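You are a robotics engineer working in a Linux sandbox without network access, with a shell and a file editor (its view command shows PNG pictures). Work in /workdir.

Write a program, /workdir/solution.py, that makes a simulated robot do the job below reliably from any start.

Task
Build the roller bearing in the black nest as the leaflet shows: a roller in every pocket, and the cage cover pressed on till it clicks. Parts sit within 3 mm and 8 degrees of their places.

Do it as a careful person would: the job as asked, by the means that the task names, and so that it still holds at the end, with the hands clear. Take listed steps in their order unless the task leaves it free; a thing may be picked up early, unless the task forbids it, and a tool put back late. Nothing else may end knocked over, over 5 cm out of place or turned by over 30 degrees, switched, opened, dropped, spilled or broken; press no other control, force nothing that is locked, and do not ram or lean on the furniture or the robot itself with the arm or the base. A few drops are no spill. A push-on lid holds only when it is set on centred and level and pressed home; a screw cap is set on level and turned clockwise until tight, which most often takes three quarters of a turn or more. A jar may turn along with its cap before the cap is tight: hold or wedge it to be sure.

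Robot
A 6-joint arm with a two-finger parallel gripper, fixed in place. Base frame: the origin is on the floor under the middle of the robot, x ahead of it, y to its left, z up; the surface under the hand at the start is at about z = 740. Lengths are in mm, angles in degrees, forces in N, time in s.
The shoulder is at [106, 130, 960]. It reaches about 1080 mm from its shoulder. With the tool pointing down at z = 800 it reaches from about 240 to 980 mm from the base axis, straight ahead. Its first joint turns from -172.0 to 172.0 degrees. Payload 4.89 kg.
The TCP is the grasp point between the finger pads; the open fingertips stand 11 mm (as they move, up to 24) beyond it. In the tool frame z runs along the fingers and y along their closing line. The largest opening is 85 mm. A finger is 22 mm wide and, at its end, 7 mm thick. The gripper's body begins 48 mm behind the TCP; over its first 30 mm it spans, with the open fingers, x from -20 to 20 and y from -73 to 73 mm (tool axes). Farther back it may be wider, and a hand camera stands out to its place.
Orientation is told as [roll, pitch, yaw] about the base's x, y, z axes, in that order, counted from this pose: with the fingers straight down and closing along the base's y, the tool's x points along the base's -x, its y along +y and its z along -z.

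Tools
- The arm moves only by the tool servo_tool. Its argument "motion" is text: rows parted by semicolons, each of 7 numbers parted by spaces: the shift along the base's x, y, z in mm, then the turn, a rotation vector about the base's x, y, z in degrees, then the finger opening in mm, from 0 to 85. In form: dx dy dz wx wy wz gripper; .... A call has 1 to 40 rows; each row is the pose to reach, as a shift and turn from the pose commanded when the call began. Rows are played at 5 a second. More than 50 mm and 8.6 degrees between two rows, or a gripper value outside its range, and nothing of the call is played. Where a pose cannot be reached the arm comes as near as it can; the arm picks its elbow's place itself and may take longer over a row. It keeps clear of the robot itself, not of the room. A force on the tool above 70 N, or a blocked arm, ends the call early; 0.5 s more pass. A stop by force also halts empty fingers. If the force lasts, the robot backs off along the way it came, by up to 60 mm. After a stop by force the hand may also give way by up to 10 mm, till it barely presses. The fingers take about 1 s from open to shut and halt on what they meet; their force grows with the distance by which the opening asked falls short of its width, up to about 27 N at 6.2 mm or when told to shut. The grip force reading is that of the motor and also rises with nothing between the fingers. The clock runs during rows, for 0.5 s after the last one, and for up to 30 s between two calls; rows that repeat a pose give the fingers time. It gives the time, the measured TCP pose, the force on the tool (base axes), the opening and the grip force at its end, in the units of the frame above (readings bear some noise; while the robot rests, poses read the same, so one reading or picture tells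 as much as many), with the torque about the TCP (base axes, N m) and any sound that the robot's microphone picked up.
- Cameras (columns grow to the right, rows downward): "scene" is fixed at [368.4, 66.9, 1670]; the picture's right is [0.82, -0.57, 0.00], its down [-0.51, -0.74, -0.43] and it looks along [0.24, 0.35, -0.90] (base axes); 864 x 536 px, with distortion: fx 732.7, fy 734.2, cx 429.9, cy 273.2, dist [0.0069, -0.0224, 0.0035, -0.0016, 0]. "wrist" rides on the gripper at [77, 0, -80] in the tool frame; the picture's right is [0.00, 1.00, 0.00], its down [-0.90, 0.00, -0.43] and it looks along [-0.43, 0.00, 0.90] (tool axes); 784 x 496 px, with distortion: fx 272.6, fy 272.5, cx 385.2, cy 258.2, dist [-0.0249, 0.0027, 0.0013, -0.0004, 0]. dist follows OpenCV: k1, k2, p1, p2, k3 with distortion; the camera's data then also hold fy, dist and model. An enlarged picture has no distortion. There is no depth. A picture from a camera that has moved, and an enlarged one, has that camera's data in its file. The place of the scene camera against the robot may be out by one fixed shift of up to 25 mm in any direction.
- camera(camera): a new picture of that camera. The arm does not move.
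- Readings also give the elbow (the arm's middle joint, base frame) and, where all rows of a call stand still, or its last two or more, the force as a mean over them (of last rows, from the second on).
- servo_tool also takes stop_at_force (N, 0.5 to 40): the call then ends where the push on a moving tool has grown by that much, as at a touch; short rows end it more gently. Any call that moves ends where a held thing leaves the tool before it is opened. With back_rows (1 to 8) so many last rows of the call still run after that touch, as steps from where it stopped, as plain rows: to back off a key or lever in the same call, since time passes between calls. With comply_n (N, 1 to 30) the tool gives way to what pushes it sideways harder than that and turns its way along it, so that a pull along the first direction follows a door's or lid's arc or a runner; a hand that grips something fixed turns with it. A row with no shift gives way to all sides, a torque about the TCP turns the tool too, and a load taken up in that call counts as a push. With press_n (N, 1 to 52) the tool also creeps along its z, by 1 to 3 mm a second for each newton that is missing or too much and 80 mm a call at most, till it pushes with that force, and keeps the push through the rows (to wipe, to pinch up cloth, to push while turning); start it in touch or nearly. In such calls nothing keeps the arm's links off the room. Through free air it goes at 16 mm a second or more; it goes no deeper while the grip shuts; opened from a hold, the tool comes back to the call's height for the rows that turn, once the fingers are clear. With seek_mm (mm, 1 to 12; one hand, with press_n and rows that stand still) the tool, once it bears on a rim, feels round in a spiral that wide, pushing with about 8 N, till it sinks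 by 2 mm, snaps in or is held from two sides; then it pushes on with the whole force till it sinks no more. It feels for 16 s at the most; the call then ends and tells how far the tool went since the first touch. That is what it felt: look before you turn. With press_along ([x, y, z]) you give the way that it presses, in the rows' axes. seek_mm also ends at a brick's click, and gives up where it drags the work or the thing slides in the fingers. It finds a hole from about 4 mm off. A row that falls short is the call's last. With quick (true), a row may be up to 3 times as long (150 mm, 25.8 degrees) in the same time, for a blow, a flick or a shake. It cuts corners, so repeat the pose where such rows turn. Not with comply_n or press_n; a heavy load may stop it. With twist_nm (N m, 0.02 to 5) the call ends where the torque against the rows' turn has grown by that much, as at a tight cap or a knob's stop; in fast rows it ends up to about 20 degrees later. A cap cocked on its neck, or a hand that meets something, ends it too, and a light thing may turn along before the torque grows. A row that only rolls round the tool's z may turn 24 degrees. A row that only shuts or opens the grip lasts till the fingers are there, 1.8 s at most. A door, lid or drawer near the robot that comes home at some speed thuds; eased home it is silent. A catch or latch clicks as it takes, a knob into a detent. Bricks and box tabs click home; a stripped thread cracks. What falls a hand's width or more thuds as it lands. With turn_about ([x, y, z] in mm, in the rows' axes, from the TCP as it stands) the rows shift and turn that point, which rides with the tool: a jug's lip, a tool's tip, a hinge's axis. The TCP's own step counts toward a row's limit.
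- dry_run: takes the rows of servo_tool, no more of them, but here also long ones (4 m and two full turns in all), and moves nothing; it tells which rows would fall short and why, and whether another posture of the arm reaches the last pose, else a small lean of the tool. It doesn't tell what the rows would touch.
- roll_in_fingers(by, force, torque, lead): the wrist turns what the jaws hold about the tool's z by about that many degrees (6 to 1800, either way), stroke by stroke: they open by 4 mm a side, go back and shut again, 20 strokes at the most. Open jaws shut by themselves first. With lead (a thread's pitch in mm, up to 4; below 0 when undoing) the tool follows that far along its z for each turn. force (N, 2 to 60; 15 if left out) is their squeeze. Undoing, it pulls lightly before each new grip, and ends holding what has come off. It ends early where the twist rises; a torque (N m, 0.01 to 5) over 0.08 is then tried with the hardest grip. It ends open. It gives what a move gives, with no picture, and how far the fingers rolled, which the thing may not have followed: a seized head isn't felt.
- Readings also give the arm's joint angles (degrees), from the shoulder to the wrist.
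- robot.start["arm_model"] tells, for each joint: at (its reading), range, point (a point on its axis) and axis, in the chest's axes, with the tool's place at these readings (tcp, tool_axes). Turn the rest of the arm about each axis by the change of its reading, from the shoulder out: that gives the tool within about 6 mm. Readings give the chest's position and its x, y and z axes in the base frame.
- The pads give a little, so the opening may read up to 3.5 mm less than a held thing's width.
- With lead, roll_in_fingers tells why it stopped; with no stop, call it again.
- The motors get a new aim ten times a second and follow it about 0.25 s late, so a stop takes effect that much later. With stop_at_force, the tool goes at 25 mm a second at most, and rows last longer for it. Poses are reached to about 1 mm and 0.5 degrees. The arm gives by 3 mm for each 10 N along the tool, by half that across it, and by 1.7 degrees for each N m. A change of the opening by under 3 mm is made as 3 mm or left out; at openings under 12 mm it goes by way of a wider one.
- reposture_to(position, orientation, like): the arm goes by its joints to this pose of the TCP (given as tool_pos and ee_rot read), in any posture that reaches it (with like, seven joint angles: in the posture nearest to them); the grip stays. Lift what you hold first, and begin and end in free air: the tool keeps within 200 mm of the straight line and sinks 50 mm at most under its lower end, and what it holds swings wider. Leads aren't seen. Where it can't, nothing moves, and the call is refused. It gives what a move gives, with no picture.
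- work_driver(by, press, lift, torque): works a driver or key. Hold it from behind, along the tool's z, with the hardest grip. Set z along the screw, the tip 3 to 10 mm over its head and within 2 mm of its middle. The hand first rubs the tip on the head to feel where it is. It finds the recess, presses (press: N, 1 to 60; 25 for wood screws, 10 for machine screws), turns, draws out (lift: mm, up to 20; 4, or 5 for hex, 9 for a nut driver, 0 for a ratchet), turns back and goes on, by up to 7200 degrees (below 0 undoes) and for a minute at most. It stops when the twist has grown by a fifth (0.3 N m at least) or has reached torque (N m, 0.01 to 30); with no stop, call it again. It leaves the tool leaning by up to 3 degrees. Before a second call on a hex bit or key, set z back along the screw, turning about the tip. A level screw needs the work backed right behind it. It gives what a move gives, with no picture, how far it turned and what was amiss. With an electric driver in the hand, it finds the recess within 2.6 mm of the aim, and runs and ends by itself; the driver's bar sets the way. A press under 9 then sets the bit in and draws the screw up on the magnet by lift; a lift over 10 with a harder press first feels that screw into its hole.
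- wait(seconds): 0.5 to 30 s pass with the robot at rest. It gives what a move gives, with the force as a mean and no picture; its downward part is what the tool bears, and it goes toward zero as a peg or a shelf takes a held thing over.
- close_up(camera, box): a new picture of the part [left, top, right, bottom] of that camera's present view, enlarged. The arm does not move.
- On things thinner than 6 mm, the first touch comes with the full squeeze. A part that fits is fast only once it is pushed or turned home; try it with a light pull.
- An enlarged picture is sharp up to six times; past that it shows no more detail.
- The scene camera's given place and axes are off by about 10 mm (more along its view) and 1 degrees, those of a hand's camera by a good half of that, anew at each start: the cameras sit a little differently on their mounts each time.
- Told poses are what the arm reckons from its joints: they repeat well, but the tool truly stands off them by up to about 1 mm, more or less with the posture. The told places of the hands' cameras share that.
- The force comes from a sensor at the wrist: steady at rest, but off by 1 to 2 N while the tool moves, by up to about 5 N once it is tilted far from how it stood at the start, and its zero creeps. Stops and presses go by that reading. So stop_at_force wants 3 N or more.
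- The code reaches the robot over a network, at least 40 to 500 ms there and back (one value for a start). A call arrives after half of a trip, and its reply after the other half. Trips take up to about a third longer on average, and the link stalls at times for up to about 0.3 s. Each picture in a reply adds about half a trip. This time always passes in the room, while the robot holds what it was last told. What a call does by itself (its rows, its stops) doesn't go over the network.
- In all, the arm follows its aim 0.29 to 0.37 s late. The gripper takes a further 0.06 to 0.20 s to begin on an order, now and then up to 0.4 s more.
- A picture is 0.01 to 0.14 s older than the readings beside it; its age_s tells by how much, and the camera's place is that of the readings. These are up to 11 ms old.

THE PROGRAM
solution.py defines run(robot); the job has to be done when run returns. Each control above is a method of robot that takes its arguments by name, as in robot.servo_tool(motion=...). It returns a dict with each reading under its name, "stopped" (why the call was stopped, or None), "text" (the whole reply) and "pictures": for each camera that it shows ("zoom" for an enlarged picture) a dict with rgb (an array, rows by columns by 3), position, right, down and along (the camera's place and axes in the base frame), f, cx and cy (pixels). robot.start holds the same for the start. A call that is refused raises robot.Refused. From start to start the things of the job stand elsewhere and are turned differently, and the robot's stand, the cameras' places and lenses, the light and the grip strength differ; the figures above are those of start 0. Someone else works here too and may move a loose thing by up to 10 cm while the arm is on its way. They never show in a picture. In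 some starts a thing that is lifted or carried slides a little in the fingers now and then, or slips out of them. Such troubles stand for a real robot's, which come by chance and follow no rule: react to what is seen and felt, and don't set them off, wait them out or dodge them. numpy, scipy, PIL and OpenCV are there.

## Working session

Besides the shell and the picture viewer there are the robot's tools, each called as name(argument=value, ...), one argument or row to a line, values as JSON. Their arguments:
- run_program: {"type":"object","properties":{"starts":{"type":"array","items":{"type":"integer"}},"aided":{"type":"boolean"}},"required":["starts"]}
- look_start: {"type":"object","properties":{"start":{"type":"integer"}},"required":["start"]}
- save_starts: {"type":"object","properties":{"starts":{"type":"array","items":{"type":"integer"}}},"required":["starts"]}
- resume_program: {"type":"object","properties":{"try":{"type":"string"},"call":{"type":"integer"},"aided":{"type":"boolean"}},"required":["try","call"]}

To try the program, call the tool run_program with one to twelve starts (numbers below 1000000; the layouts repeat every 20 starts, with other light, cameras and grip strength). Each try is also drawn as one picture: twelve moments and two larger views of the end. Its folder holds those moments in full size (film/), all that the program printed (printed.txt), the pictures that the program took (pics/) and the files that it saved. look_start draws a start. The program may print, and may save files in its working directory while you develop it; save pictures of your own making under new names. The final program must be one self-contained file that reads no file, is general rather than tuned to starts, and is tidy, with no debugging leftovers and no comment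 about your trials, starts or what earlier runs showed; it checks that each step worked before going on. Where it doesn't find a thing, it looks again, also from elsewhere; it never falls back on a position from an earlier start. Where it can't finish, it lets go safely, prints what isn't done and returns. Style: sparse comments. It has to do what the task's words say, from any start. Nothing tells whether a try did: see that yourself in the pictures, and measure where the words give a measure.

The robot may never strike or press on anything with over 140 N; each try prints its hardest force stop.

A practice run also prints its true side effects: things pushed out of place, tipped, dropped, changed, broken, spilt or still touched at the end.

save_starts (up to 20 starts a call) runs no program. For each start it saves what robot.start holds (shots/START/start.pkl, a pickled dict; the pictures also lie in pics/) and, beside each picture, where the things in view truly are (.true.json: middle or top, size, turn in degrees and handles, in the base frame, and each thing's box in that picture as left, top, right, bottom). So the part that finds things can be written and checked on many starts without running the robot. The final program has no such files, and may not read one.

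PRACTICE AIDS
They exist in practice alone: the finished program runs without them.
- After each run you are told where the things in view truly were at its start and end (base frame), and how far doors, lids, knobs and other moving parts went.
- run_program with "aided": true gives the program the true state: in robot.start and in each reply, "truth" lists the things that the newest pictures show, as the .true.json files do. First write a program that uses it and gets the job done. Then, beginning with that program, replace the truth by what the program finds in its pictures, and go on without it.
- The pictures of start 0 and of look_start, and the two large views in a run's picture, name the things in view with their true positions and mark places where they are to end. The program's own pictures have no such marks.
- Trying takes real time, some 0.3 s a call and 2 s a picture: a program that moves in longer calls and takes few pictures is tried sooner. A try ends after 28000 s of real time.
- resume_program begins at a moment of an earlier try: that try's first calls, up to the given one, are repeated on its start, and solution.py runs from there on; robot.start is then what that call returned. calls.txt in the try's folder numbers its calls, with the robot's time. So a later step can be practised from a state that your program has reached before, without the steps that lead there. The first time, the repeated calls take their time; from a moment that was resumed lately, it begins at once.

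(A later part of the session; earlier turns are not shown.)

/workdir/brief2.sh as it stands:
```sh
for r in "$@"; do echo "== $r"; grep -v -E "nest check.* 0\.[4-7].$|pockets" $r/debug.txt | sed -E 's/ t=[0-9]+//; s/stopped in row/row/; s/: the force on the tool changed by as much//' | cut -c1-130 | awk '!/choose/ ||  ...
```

```bash
cd /workdir; sh brief2.sh runs/013_*
```

```text
== runs/013_start13
37/p18 again [4.8 -4.4 0.0] 0.03
49/p22 SETBACK the arm did not get through (out of reach) [628.5 466.6 823.8]
50/p22 spot (543.95 508.00 740.00) -54.63 7.51
   [53] row 3 a [549.9, 499.1, 786.0] [0.7, -0.1, -2.3] heard=None
53/p22 set down [-0.3 -0.1 25.7]
60/p25 state outer ring 1 None
71/p30 in hand outer ring [-0.0 -0.1 0.3] 0.47 [0.0 -0.1 0.3] [-0.5 -0.2 -0.0] 0.48
78/p32 seated outer ring [-0.1 -0.1 -0.1] 0.68
88/p35 INDUCED DROP cage 42.81
92/p37 state cage 1 ([584.3 385.9 785.0] 146.25)
95/p39 standing cage [583.5 402.9 764.0] [-0.5 -8.1 0.0] 0.15
95/p39 tilted [-0.4 -2.5 9.2] 22.28 0.58
110/p44 seated cage [-0.1 -0.6 0.8] 0.80
120/p47 INDUCED DROP inner ring 86.97
124/p49 state inner ring 1 None
126/p50 choose [787.0 134.5 767.0] ([785.9 126.3 779.5] 82.50 33 66.58)
130/p52 choose [170.5 865.0 767.0] ([170.2 865.8 779.4] -75.00 -9 31.58)
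132/p53 choose [986.5 98.5 767.0] ([984.9 86.9 777.9] -97.50 -42 46.90)
132/p53 bend 100
   [134] row 15: the force on the tool passed its limit at [830.7, 209.5, 862.8] [-4.2, -1.5, 3.2] heard=None
134/p53 SETBACK the arm did not get through (row 15: the force on the tool passed its limit at 71 N (the readings are from after t
134/p53 bend 150
138/p55 state inner ring 1 None
138/p55 choose [986.5 98.5 767.0] ([984.9 86.9 777.9] -97.50 -42 46.90)
138/p55 bend 150
   [140] row 8: the force on the tool passed its limit at  [826.9, 157.6, 861.2] [-3.7, 1.9, 2.7] heard=None
140/p55 SETBACK the arm did not get through (row 8: the force on the tool passed its limit at 80 N (the readings are from after th
140/p55 bend 150
144/p57 state inner ring 1 None
144/p57 choose [986.5 98.5 767.0] ([984.9 86.9 777.9] -97.50 -42 46.90)
144/p57 bend 150
   [146] row 8: the force on the tool passed its limit at  [827.8, 156.6, 861.5] [-3.9, 0.6, 3.0] heard=None
146/p57 SETBACK the arm did not get through (row 8: the force on the tool passed its limit at 83 N (the readings are from after th
146/p57 bend 150
150/p59 state inner ring 1 None
150/p59 choose [986.5 98.5 767.0] ([984.9 86.9 777.9] -97.50 -42 46.90)
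150/p59 bend 150
   [152] row 8: the force on the tool passed its limit at  [827.4, 156.7, 861.4] [-3.9, -0.9, 2.6] heard=None
152/p59 SETBACK the arm did not get through (row 8: the force on the tool passed its limit at 87 N (the readings are from after th
152/p59 bend 150
156/p61 state inner ring 1 None
156/p61 choose [986.5 98.5 767.0] ([984.9 86.9 777.9] -97.50 -42 46.90)
156/p61 bend 150
   [158] row 8: the force on the tool passed its limit at  [826.9, 156.7, 861.5] [-4.4, 0.5, 2.0] heard=None
158/p61 SETBACK the arm did not get through (row 8: the force on the tool passed its limit at 82 N (the readings are from after th
158/p61 bend 150
162/p63 state inner ring 1 None
162/p63 choose [986.5 98.5 767.0] ([984.9 86.9 777.9] -97.50 -42 46.90)
162/p63 bend 150
   [164] row 8: the force on the tool passed its limit at  [829.1, 157.0, 863.3] [-4.0, -0.1, 3.2] heard=None
164/p63 SETBACK the arm did not get through (row 8: the force on the tool passed its limit at 109 N (the readings are from after t
164/p63 bend 150
168/p65 state inner ring 1 None
168/p65 choose [986.5 98.5 767.0] ([984.9 86.9 777.9] -97.50 -42 46.90)
168/p65 bend 150
   [170] row 8: the force on the tool passed its limit at  [827.2, 157.0, 861.7] [-4.1, -0.1, 3.5] heard=None
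170/p65 SETBACK the arm did not get through (row 8: the force on the tool passed its limit at 78 N (the readings are from after th
170/p65 bend 150
174/p67 state inner ring 1 None
174/p67 choose [986.5 98.5 767.0] ([984.9 86.9 777.9] -97.50 -42 46.90)
174/p67 bend 150
   [176] row 7: the force on the tool passed its limit at  [803.2, 158.6, 847.1] [-3.6, -1.0, 2.0] heard=None
176/p67 SETBACK the arm did not get through (row 7: the force on the tool passed its limit at 70 N (the readings are from after th
176/p67 bend 100
180/p69 state inner ring 1 ([585.4 337.2 785.0] -172.61)
183/p71 standing inner ring [585.6 334.5 814.0] [-5.2 1.9 0.0] 0.08
183/p71 tilted [24.1 -22.2 -1.0] 60.03 0.33
183/p71 lying [588.1 326.8 807.7] 97.16 36.44 0.23
183/p71 choose [577.3 318.8 809.4] None
183/p71 choose [577.3 318.8 809.4] ([558.7 305.1 823.6] 36.44 42 16.86)
186/p72 again [5.6 16.1 -8.4] 0.06
189/p74 state inner ring 1 ([593.9 336.2 785.0] 159.30)
192/p76 standing inner ring [593.0 333.5 814.0] [4.4 -7.7 0.0] 0.08
192/p76 tilted [31.6 4.5 -15.6] 59.20 0.52
192/p76 lying [579.1 323.3 818.3] 83.22 96.33 0.24
192/p76 choose [580.6 309.9 816.7] ([577.8 335.3 826.6] 96.33 -54 14.04)
192/p76 choose [580.6 309.9 816.7] ([583.4 284.6 825.7] -83.67 -54 20.16)
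195/p77 again [-1.2 5.4 7.4] 0.21
198/p79 state inner ring 1 None
Trouble('the inner ring would not go in')
== runs/013_start2
41/p18 SETBACK the arm did not get through (out of reach) [697.7 488.2 824.5]
42/p18 spot (437.26 348.14 740.00) -62.42 25.33
   [45] row 6 a [439.6, 341.5, 779.4] [0.1, -0.5, -2.1] heard=None
45/p18 set down [-0.8 -0.6 19.3]
52/p21 state outer ring 1 None
69/p28 seated outer ring [-0.1 0.2 -0.4] 0.71
74/p31 again [-1.6 1.0 0.0] 0.01
86/p35 SETBACK the arm did not get through (out of reach) [599.7 631.4 832.1]
87/p35 spot (543.76 592.64 740.00) -79.30 4.96
   [90] row 7 a [545.5, 586.7, 781.4] [0.2, 0.5, 0.1] heard=None
90/p35 set down [0.5 0.5 17.9]
97/p38 state cage 1 None
115/p45 seated cage [0.2 0.3 0.4] 0.82
125/p48 INDUCED DROP inner ring 73.34
129/p50 state inner ring 1 None
129/p50 choose [249.8 177.1 767.0] ([247.9 181.6 780.5] -67.50 24 24.68)
133/p52 choose [831.8 175.6 767.0] ([830.5 166.3 779.1] 82.50 36 67.10)
136/p54 standing inner ring [831.8 175.6 767.0] [4.6 -0.8 0.0] 0.06
136/p54 tilted [13.3 -12.3 -1.4] 66.37 0.34
136/p54 lying [861.2 201.1 747.5] 79.86 -0.14 0.35
136/p54 choose [847.9 201.1 745.1] None
136/p54 choose [847.9 201.1 745.1] None
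136/p54 choose [847.9 201.1 745.1] ([845.0 201.1 766.6] -0.14 24 114.65)
136/p54 choose [847.9 201.1 745.1] ([847.9 197.9 767.1] 89.86 24 138.19)
   [139] row 4 a [843.8, 201.2, 805.2] [0.7, -0.4, -0.1] heard=None
139/p54 touched [-1.2 0.1 38.6]
141/p54 choose [1029.8 156.1 767.0] ([1025.7 146.4 778.5] 67.50 39 74.58)
141/p54 bend 150
   [143] row 9: the force on the tool passed its limit at  [959.8, 160.2, 862.9] [-3.3, -0.9, 2.1] heard=None
143/p54 SETBACK the arm did not get through (row 9: the force on the tool passed its limit at 73 N (the readings are from after th
143/p54 bend 150
147/p56 state inner ring 1 ([752.4 356.2 785.0] 83.26)
147/p56 choose [777.8 354.1 767.0] ([772.6 351.1 780.3] 30.00 27 71.55)
150/p58 standing inner ring [777.8 354.1 767.0] [-3.6 6.7 0.0] 0.09
150/p58 tilted [8.9 -8.3 1.1] 68.42 0.42
150/p58 lying [795.7 373.2 761.5] 76.28 96.43 0.36
150/p58 choose [797.2 360.2 758.3] ([794.6 383.1 772.9] 96.43 -42 133.53)
150/p58 choose [797.2 360.2 758.3] None
150/p58 choose [797.2 360.2 758.3] ([797.7 355.4 776.2] -83.57 -12 143.36)
150/p58 choose [797.2 360.2 758.3] ([794.0 359.8 778.2] 6.43 24 108.98)
   [153] row 4 a [792.6, 359.6, 813.1] [0.4, 0.1, 0.3] heard=None
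153/p58 touched [-1.4 -0.2 34.9]
158/p60 state inner ring 1 None
158/p60 choose [770.3 292.6 767.0] ([770.3 292.6 778.0] -75.00 0 63.36)
160/p61 choose [1031.3 156.1 767.0] ([1026.8 145.4 777.9] 67.50 42 76.83)
160/p61 bend 150
   [162] row 13: the force on the tool passed its limit at [959.6, 160.1, 865.9] [-2.9, 1.7, 3.8] heard=None
162/p61 SETBACK the arm did not get through (row 13: the force on the tool passed its limit at 76 N (the readings are from after t
162/p61 bend 150
166/p63 state inner ring 1 None
166/p63 choose [809.3 340.6 767.0] ([800.1 335.4 778.5] 30.00 39 79.08)
170/p65 standing inner ring [813.8 337.6 767.0] [-4.3 -7.4 0.0] 0.06
170/p65 tilted [17.4 24.7 -16.2] 40.49 0.61
170/p65 choose [831.2 362.3 750.8] ([830.0 362.3 766.6] 0.71 0 196.56)
173/p66 again [8.2 -2.6 -9.6] 0.14
174/p66 choose [1032.8 156.1 767.0] ([1028.3 145.4 777.9] 67.50 42 78.14)
174/p66 bend 150
   [176] row 8: the force on the tool passed its limit at  [921.8, 184.0, 853.0] [-3.4, -3.2, 2.0] heard=None
176/p66 SETBACK the arm did not get through (row 8: the force on the tool passed its limit at 70 N (the readings are from after th
176/p66 bend 100
180/p68 state inner ring 1 None
180/p68 choose [821.3 333.1 767.0] ([813.8 327.4 779.1] 37.50 36 68.04)
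183/p70 standing inner ring [825.8 330.1 767.0] [-6.3 -4.6 0.0] 0.05
183/p70 tilted [38.7 44.9 -38.7] 43.56 0.56
183/p70 choose [864.5 375.0 728.3] None
183/p70 choose [855.2 374.5 718.5] None
183/p70 choose [855.2 374.5 718.5] None
183/p70 choose [1029.8 628.6 767.0] None
183/p70 choose [1032.8 156.1 767.0] ([1028.3 145.4 777.9] 67.50 42 78.14)
183/p70 bend 150
   [185] row 8: the force on the tool passed its limit at  [922.0, 175.0, 850.2] [-3.0, -3.4, 2.4] heard=None
185/p70 SETBACK the arm did not get through (row 8: the force on the tool passed its limit at 70 N (the readings are from after th
185/p70 bend 100
189/p72 state inner ring 1 None
189/p72 choose [1029.8 628.6 767.0] None
189/p72 choose [1032.8 156.1 767.0] ([1028.3 145.4 777.9] 67.50 42 78.14)
189/p72 bend 100
   [191] row 8: the force on the tool passed its limit at  [913.4, 186.7, 853.7] [-2.9, -2.0, 2.8] heard=None
191/p72 SETBACK the arm did not get through (row 8: the force on the tool passed its limit at 75 N (the readings are from after th
191/p72 bend 100
195/p74 state inner ring 1 None
195/p74 choose [1029.8 628.6 767.0] None
195/p74 choose [1032.8 156.1 767.0] ([1028.3 145.4 777.9] 67.50 42 78.14)
195/p74 bend 100
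   [197] row 8: the force on the tool passed its limit at  [908.0, 192.0, 850.5] [-2.9, -1.6, 3.8] heard=None
197/p74 SETBACK the arm did not get through (row 8: the force on the tool passed its limit at 70 N (the readings are from after th
197/p74 bend 50
201/p76 state inner ring 1 None
201/p76 choose [1029.8 628.6 767.0] None
201/p76 choose [1032.8 156.1 767.0] ([1028.3 145.4 777.9] 67.50 42 78.14)
201/p76 bend 100
   [203] row 8: the force on the tool passed its limit at  [910.2, 189.7, 851.0] [-3.2, -3.0, 3.0] heard=None
203/p76 SETBACK the arm did not get through (row 8: the force on the tool passed its limit at 70 N (the readings are from after th
203/p76 bend 50
207/p78 state inner ring 1 None
207/p78 choose [1029.8 628.6 767.0] None
207/p78 choose [777.8 475.6 767.0] ([777.8 475.6 778.0] -7.50 0 66.54)
209/p79 choose [753.8 538.6 767.0] ([753.2 538.8 779.0] -15.00 -6 69.74)
212/p81 standing inner ring [753.8 543.1 767.0] [-3.3 -1.4 7.3] 0.08
212/p81 tilted [38.5 -18.6 -38.7] 64.36 0.64
212/p81 lying [771.5 531.5 756.7] 76.94 18.88 0.32
212/p81 choose [759.1 527.3 753.7] None
212/p81 choose [759.1 527.3 753.7] None
212/p81 choose [759.1 527.3 753.7] ([752.5 525.0 772.1] 18.88 0 58.71)
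212/p81 choose [759.1 527.3 753.7] ([759.1 527.3 772.8] 108.88 0 46.85)
   [215] row 9 a [758.4, 527.0, 795.9] [0.3, -0.1, -0.3] heard=None
215/p81 touched [-0.7 -0.3 23.1]
217/p81 choose [674.3 630.1 767.0] ([674.3 631.0 779.4] 90.00 9 31.63)
220/p83 standing inner ring [663.8 621.1 767.0] [8.4 -8.4 0.0] 0.16
220/p83 tilted [10.2 -18.3 8.9] 47.21 0.61
220/p83 choose [674.0 602.8 775.9] ([674.0 602.4 791.8] 87.56 6 51.34)
222/p84 again [-0.1 2.1 -8.9] 0.38
225/p84 gap 25.70
227/p84 choose [663.8 621.1 767.0] ([663.2 621.8 779.4] -52.50 -9 48.20)
229/p85 choose [1029.8 703.6 767.0] None
229/p85 choose [1029.8 703.6 767.0] None
229/p85 choose [767.3 573.1 767.0] ([767.4 573.1 779.8] -37.50 12 45.81)
232/p87 standing inner ring [771.8 570.1 767.0] [0.6 -7.6 0.0] 0.08
232/p87 tilted [39.4 -35.2 -38.4] 57.56 0.44
232/p87 lying [787.5 565.8 754.6] 74.46 14.58 0.36
232/p87 choose [774.9 562.6 751.0] None
232/p87 choose [774.9 562.6 751.0] None
232/p87 choose [774.9 562.6 751.0] ([761.6 559.1 766.3] 14.58 18 64.54)
232/p87 choose [774.9 562.6 751.0] ([773.2 569.3 770.1] 104.58 0 117.12)
   [235] row 10  [760.5, 558.9, 784.7] [0.5, -0.9, -0.1] heard=None
235/p87 touched [-1.1 -0.2 18.4]
237/p87 choose [1025.3 763.6 767.0] None
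237/p87 choose [785.3 447.1 767.0] ([785.3 447.1 778.0] -52.50 0 77.38)
270/p101 seated inner ring [-0.4 -0.1 -0.4] 0.78
Trouble('STOP')
== runs/013_start5
40/p18 SETBACK the arm did not get through (out of reach) [600.2 635.5 824.5]
41/p18 spot (547.13 620.76 740.00) -47.90 3.80
   [44] row 7 a [550.3, 616.8, 776.0] [-0.4, -1.7, -2.0] heard=None
44/p18 set down [-0.3 -0.1 16.3]
51/p21 state outer ring 1 None
68/p28 seated outer ring [0.4 0.2 -0.4] 0.68
68/p28 choose [817.1 524.8 764.0] ([817.7 525.5 774.7] 50.00 6 11.28)
79/p31 INDUCED DROP cage 82.29
83/p33 state cage 1 ([789.0 408.5 785.0] 103.07)
83/p33 choose [862.8 399.7 764.0] ([862.8 399.7 773.7] 10.00 0 47.30)
Traceback (most recent call last):
  File "solution.py", line 1437, in run
    job.run(); print('finished', robot.n, job.undone())
    ~~~~~~~^^
  File "solution.py", line 889, in run
    self.install(part)
    ~~~~~~~~~~~~^^^^^^
  File "solution.py", line 1430, in stopping
    install(part)
    ~~~~~~~^^^^^^
  File "solution.py", line 1216, in install
    self.attempt(part, lambda: self.recover(part, *stray, retry))
    ~~~~~~~~~~~~^^^^^^^^^^^^^^^^^^^^^^^^^^^^^^^^^^^^^^^^^^^^^^^^^
  File "solution.py", line 1223, in attempt
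    action()
    ~~~~~~^^
  File "solution.py", line 1216, in <lambda>
    self.attempt(part, lambda: self.recover(part, *stray, retry))
                               ~~~~~~~~~~~~^^^^^^^^^^^^^^^^^^^^^
  File "solution.py", line 1244, in recover
    grip = self.pick(part, at_height(place, self.chart.ground_at(place, part.radius - 5) + part.height), False)
  File "solution.py", line 1060, in pick
    self.hover(grasp)
    ~~~~~~~~~~^^^^^^^
  File "solution.py", line 982, in hover
    self.travel(at_height(grasp.place, max(grasp.place[2] + 60, self.floor + 85)), grasp.yaw, grasp.lean, opening)
    ~~~~~~~~~~~^^^^^^^^^^^^^^^^^^^^^^^^^^^^^^^^^^^^^^^^^^^^^^^^^^^^^^^^^^^^^^^^^^^^^^^^^^^^^^^^^^^^^^^^^^^^^^^^^^^
  File "solution.py", line 979, in travel
    arm.move(place, yaw, lean, opening, step, rest=1)
    ~~~~~~~~^^^^^^^^^^^^^^^^^^^^^^^^^^^^^^^^^^^^^^^^^
  File "solution.py", line 741, in move
    if self.play(start + shares[first:first + 40, None] * change, touch):
       ~~~~~~~~~^^^^^^^^^^^^^^^^^^^^^^^^^^^^^^^^^^^^^^^^^^^^^^^^^^^^^^^^
  File "solution.py", line 752, in play
    self.reading = self.robot.servo_tool(motion="; ".join(rows), **extra)
                   ~~~~~~~~~~~~~~~~~~~~~^^^^^^^^^^^^^^^^^^^^^^^^^^^^^^^^^
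  File "solution.py", line 1390, in call
    r = f(**kw); s.n += 1
Refused: row 1 steps farther than a row can; nothing moved

== runs/013_start8
41/p18 SETBACK the arm did not get through (out of reach) [687.1 594.6 827.3]
42/p18 spot (630.37 602.67 740.00) 127.29 18.28
   [45] row 4 a [628.4, 604.6, 780.9] [0.4, 0.2, -1.6] heard=None
45/p18 set down [0.1 -0.8 22.0]
52/p21 state outer ring 1 None
70/p28 seated outer ring [-0.2 -0.0 0.2] 0.69
80/p31 INDUCED DROP cage 67.43
84/p33 state cage 1 ([622.8 420.0 785.0] 108.58)
87/p35 standing cage [607.6 433.6 784.0] [-0.5 1.1 0.0] 0.10
87/p35 tilted [-5.1 0.2 -9.3] 28.51 0.58
102/p40 seated cage [0.0 0.8 1.0] 0.82
112/p43 INDUCED DROP inner ring 60.62
116/p45 state inner ring 1 None
116/p45 choose [871.9 271.2 767.0] ([872.1 271.3 778.5] 37.50 3 59.76)
118/p46 choose [1074.4 77.7 767.0] ([1066.2 82.4 779.1] -30.00 36 16.33)
120/p47 choose [1104.4 221.7 767.0] ([1093.6 217.2 777.9] 22.50 42 112.49)
   [122] row 10: the force on the tool passed its limit at [1080.6, 165.4, 840.2] [-1.3, 0.7, -1.6] heard=None
122/p47 SETBACK the arm did not get through (row 10: the force on the tool passed its limit at 90 N (the readings are from after t
123/p47 bend 100
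127/p49 state inner ring 1 ([790.1 410.4 785.0] 79.78)
127/p49 choose [810.3 421.8 767.0] ([800.1 424.6 778.5] -15.00 39 97.40)
130/p51 standing inner ring [810.3 421.8 767.0] [0.7 -7.9 0.0] 0.22
130/p51 tilted [37.8 -9.2 -38.2] 60.13 0.46
130/p51 lying [826.0 434.6 753.5] 110.19 118.88 0.32
130/p51 choose [832.1 423.5 758.1] None
130/p51 choose [832.1 423.5 758.1] ([841.1 407.1 777.7] -61.12 -27 223.62)
130/p51 choose [832.1 423.5 758.1] ([824.5 437.3 771.8] -61.12 24 177.75)
130/p51 choose [832.1 423.5 758.1] ([818.1 415.7 772.4] 28.88 24 168.63)
   [133] row 5 a [818.3, 415.5, 808.9] [0.8, -0.3, 0.2] heard=None
133/p51 touched [0.2 -0.2 36.5]
138/p53 state inner ring 1 None
138/p53 choose [778.9 481.2 767.0] ([778.4 480.8 779.0] 37.50 -6 18.99)
140/p54 choose [1104.4 221.7 767.0] ([1093.6 217.2 777.9] 22.50 42 112.49)
140/p54 bend 150
   [142] row 9: the force on the tool passed its limit at  [991.9, 258.9, 860.1] [-2.6, -4.0, 3.4] heard=None
142/p54 SETBACK the arm did not get through (row 9: the force on the tool passed its limit at 70 N (the readings are from after th
142/p54 bend 150
146/p56 state inner ring 1 None
146/p56 choose [1104.4 221.7 767.0] ([1093.6 217.2 777.9] 22.50 42 112.49)
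147/p56 bend 150
   [149] row 12: the force on the tool passed its limit at [1084.5, 209.8, 839.5] [-11.4, 2.3, 4.7] heard=None
149/p56 SETBACK the arm did not get through (row 12: the force on the tool passed its limit at 70 N (the readings are from after t
150/p56 bend 150
154/p58 state inner ring 1 ([733.9 417.3 785.0] 148.60)
158/p60 standing inner ring [742.6 430.4 787.0] [-10.2 -0.1 5.4] 0.08
158/p60 tilted [22.0 -12.1 6.0] 62.54 0.51
158/p60 lying [761.8 436.8 748.4] 97.11 129.27 0.35
158/p60 choose [770.2 426.4 750.0] None
158/p60 choose [770.2 426.4 750.0] None
158/p60 choose [770.2 426.4 750.0] None
158/p60 choose [770.2 426.4 750.0] ([761.1 419.0 767.2] 39.27 12 96.55)
   [161] row 13  [762.0, 419.6, 779.3] [0.9, -1.2, 2.5] heard=None
161/p60 touched [0.9 0.6 12.1]
166/p62 state inner ring 1 None
166/p62 choose [742.9 494.7 767.0] ([739.5 491.3 780.5] 45.00 24 90.19)
169/p64 standing inner ring [748.9 482.7 767.0] [-6.8 1.5 0.0] 0.11
169/p64 tilted [-24.9 -24.3 23.5] 56.94 0.86
169/p64 lying [756.7 509.1 749.9] 93.68 128.94 0.46
169/p64 choose [765.2 498.6 750.7] None
169/p64 choose [765.2 498.6 750.7] ([780.1 480.1 765.1] -51.06 -45 257.62)
169/p64 choose [765.2 498.6 750.7] ([759.3 505.9 768.4] -51.06 6 143.27)
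169/p64 choose [765.2 498.6 750.7] ([757.7 492.6 767.8] 38.94 24 128.46)
169/p64 bend 50
   [173] row 7 a [757.4, 492.5, 798.8] [0.3, -0.9, -0.1] heard=None
173/p64 touched [-0.3 -0.1 31.0]
175/p64 choose [1104.4 221.7 767.0] ([1093.6 217.2 777.9] 22.50 42 112.49)
175/p64 bend 150
   [177] row 12: the force on the tool passed its limit at [1078.3, 215.6, 840.3] [-3.6, 1.5, 2.8] heard=None
177/p64 SETBACK the arm did not get through (row 12: the force on the tool passed its limit at 70 N (the readings are from after t
178/p64 bend 150
182/p66 state inner ring 1 ([732.1 418.3 785.0] 144.40)
185/p68 standing inner ring [741.0 431.0 787.0] [9.7 -1.9 -13.8] 0.14
185/p68 tilted [30.2 11.7 -38.7] 65.22 0.63
185/p68 lying [743.0 447.9 769.5] 85.47 146.90 0.41
185/p68 choose [754.3 440.5 768.5] ([733.3 454.2 780.8] 146.90 -51 111.67)
185/p68 choose [754.3 440.5 768.5] None
185/p68 choose [754.3 440.5 768.5] ([758.3 437.9 786.4] -33.10 -12 131.97)
185/p68 choose [754.3 440.5 768.5] ([747.9 430.7 785.6] 56.90 12 74.11)
   [188] row 9 a [747.9, 430.2, 810.2] [0.0, -1.0, 1.4] heard=None
188/p68 touched [0.0 -0.5 24.6]
193/p70 state inner ring 1 ([737.0 422.4 785.0] 143.28)
193/p70 choose [746.6 435.9 767.0] ([746.6 435.9 778.0] 52.50 0 79.07)
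196/p72 standing inner ring [746.6 435.9 767.0] [12.4 5.0 -7.2] 0.14
196/p72 tilted [31.3 18.8 -16.9] 60.41 0.62
196/p72 lying [750.6 458.3 750.1] 86.36 143.35 0.37
196/p72 choose [761.4 450.2 749.3] None
196/p72 choose [761.4 450.2 749.3] None
196/p72 choose [761.4 450.2 749.3] None
196/p72 choose [761.4 450.2 749.3] ([751.8 437.4 767.1] 53.35 24 114.72)
   [199] row 10  [751.6, 437.5, 789.3] [0.8, -1.2, 0.3] heard=None
199/p72 touched [-0.2 0.1 22.2]
204/p74 state inner ring 1 ([746.9 427.5 785.0] 133.87)
204/p74 choose [758.4 442.0 767.0] ([750.3 439.9 779.5] 15.00 33 78.13)
207/p76 standing inner ring [758.4 442.0 767.0] [7.9 -5.3 0.0] 0.14
207/p76 tilted [12.9 -3.1 -25.9] 52.73 0.69
207/p76 choose [771.3 439.0 741.1] ([772.7 440.6 765.9] 48.54 -12 292.40)
210/p77 again [5.7 4.1 -4.6] 0.09
214/p79 state inner ring 1 ([745.4 422.5 785.0] 53.52)
214/p79 choose [756.8 435.9 767.0] ([756.3 435.5 779.0] 45.00 -6 20.54)
217/p81 standing inner ring [756.8 435.9 767.0] [-7.0 -1.8 0.0] 0.08
217/p81 tilted [8.9 31.2 -38.7] 66.56 0.58
217/p81 lying [735.0 446.9 753.2] 80.54 89.60 0.20
220/p83 state inner ring 1 ([745.5 422.4 785.0] 52.07)
220/p83 choose [756.9 435.9 767.0] ([756.5 435.5 779.0] 45.00 -6 24.10)
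223/p85 standing inner ring [756.9 435.9 767.0] [-6.2 -1.9 0.0] 0.08
223/p85 tilted [8.2 32.3 -38.8] 66.78 0.57
223/p85 lying [777.7 433.2 766.1] 67.26 46.08 0.24
223/p85 choose [769.1 424.3 760.9] None
223/p85 choose [769.1 424.3 760.9] None
223/p85 choose [769.1 424.3 760.9] ([774.1 419.4 783.5] -43.92 0 133.50)
227/p85 gap 0.00
232/p87 state inner ring 1 ([746.0 422.0 785.0] 49.59)
232/p87 choose [757.6 435.4 767.0] ([757.1 435.0 779.0] 45.00 -6 23.52)
235/p89 standing inner ring [757.6 435.4 767.0] [-7.5 -1.4 0.0] 0.08
235/p89 tilted [25.8 14.8 -38.8] 66.68 0.58
235/p89 lying [735.6 447.5 749.8] 80.28 89.21 0.21
238/p91 choose [1104.4 221.7 767.0] ([1093.6 217.2 777.9] 22.50 42 125.61)
238/p91 bend 150
240/p91 SETBACK the arm did not get through (out of reach) [1085.9 207.7 837.9]
241/p91 bend 100
Traceback (most recent call last):
  File "solution.py", line 1437, in run
    job.run(); print('finished', robot.n, job.undone())
    ~~~~~~~^^
  File "solution.py", line 889, in run
    self.install(part)
    ~~~~~~~~~~~~^^^^^^
  File "solution.py", line 1430, in stopping
    install(part)
    ~~~~~~~^^^^^^
  File "solution.py", line 1210, in install
    self.attempt(part, lambda: self.insert(part, self.fetch(part)))
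    ~~~~~~~~~~~~^^^^^^^^^^^^^^^^^^^^^^^^^^^^^^^^^^^^^^^^^^^^^^^^^^^
  File "solution.py", line 1227, in attempt
    self.inspect(part)
    ~~~~~~~~~~~~^^^^^^
  File "solution.py", line 1345, in inspect
    self.travel(place, yaw, 0, None if arm.held else 85)
    ~~~~~~~~~~~^^^^^^^^^^^^^^^^^^^^^^^^^^^^^^^^^^^^^^^^^
  File "solution.py", line 978, in travel
    arm.move(via[:3], *via[3:], opening, step)
    ~~~~~~~~^^^^^^^^^^^^^^^^^^^^^^^^^^^^^^^^^^
  File "solution.py", line 741, in move
    if self.play(start + shares[first:first + 40, None] * change, touch):
       ~~~~~~~~~^^^^^^^^^^^^^^^^^^^^^^^^^^^^^^^^^^^^^^^^^^^^^^^^^^^^^^^^
  File "solution.py", line 765, in play
    raise Setback(f"the arm did not get through ({stopped or 'out of reach'})")
<run_path>.Setback: the arm did not get through (out of reach)
```

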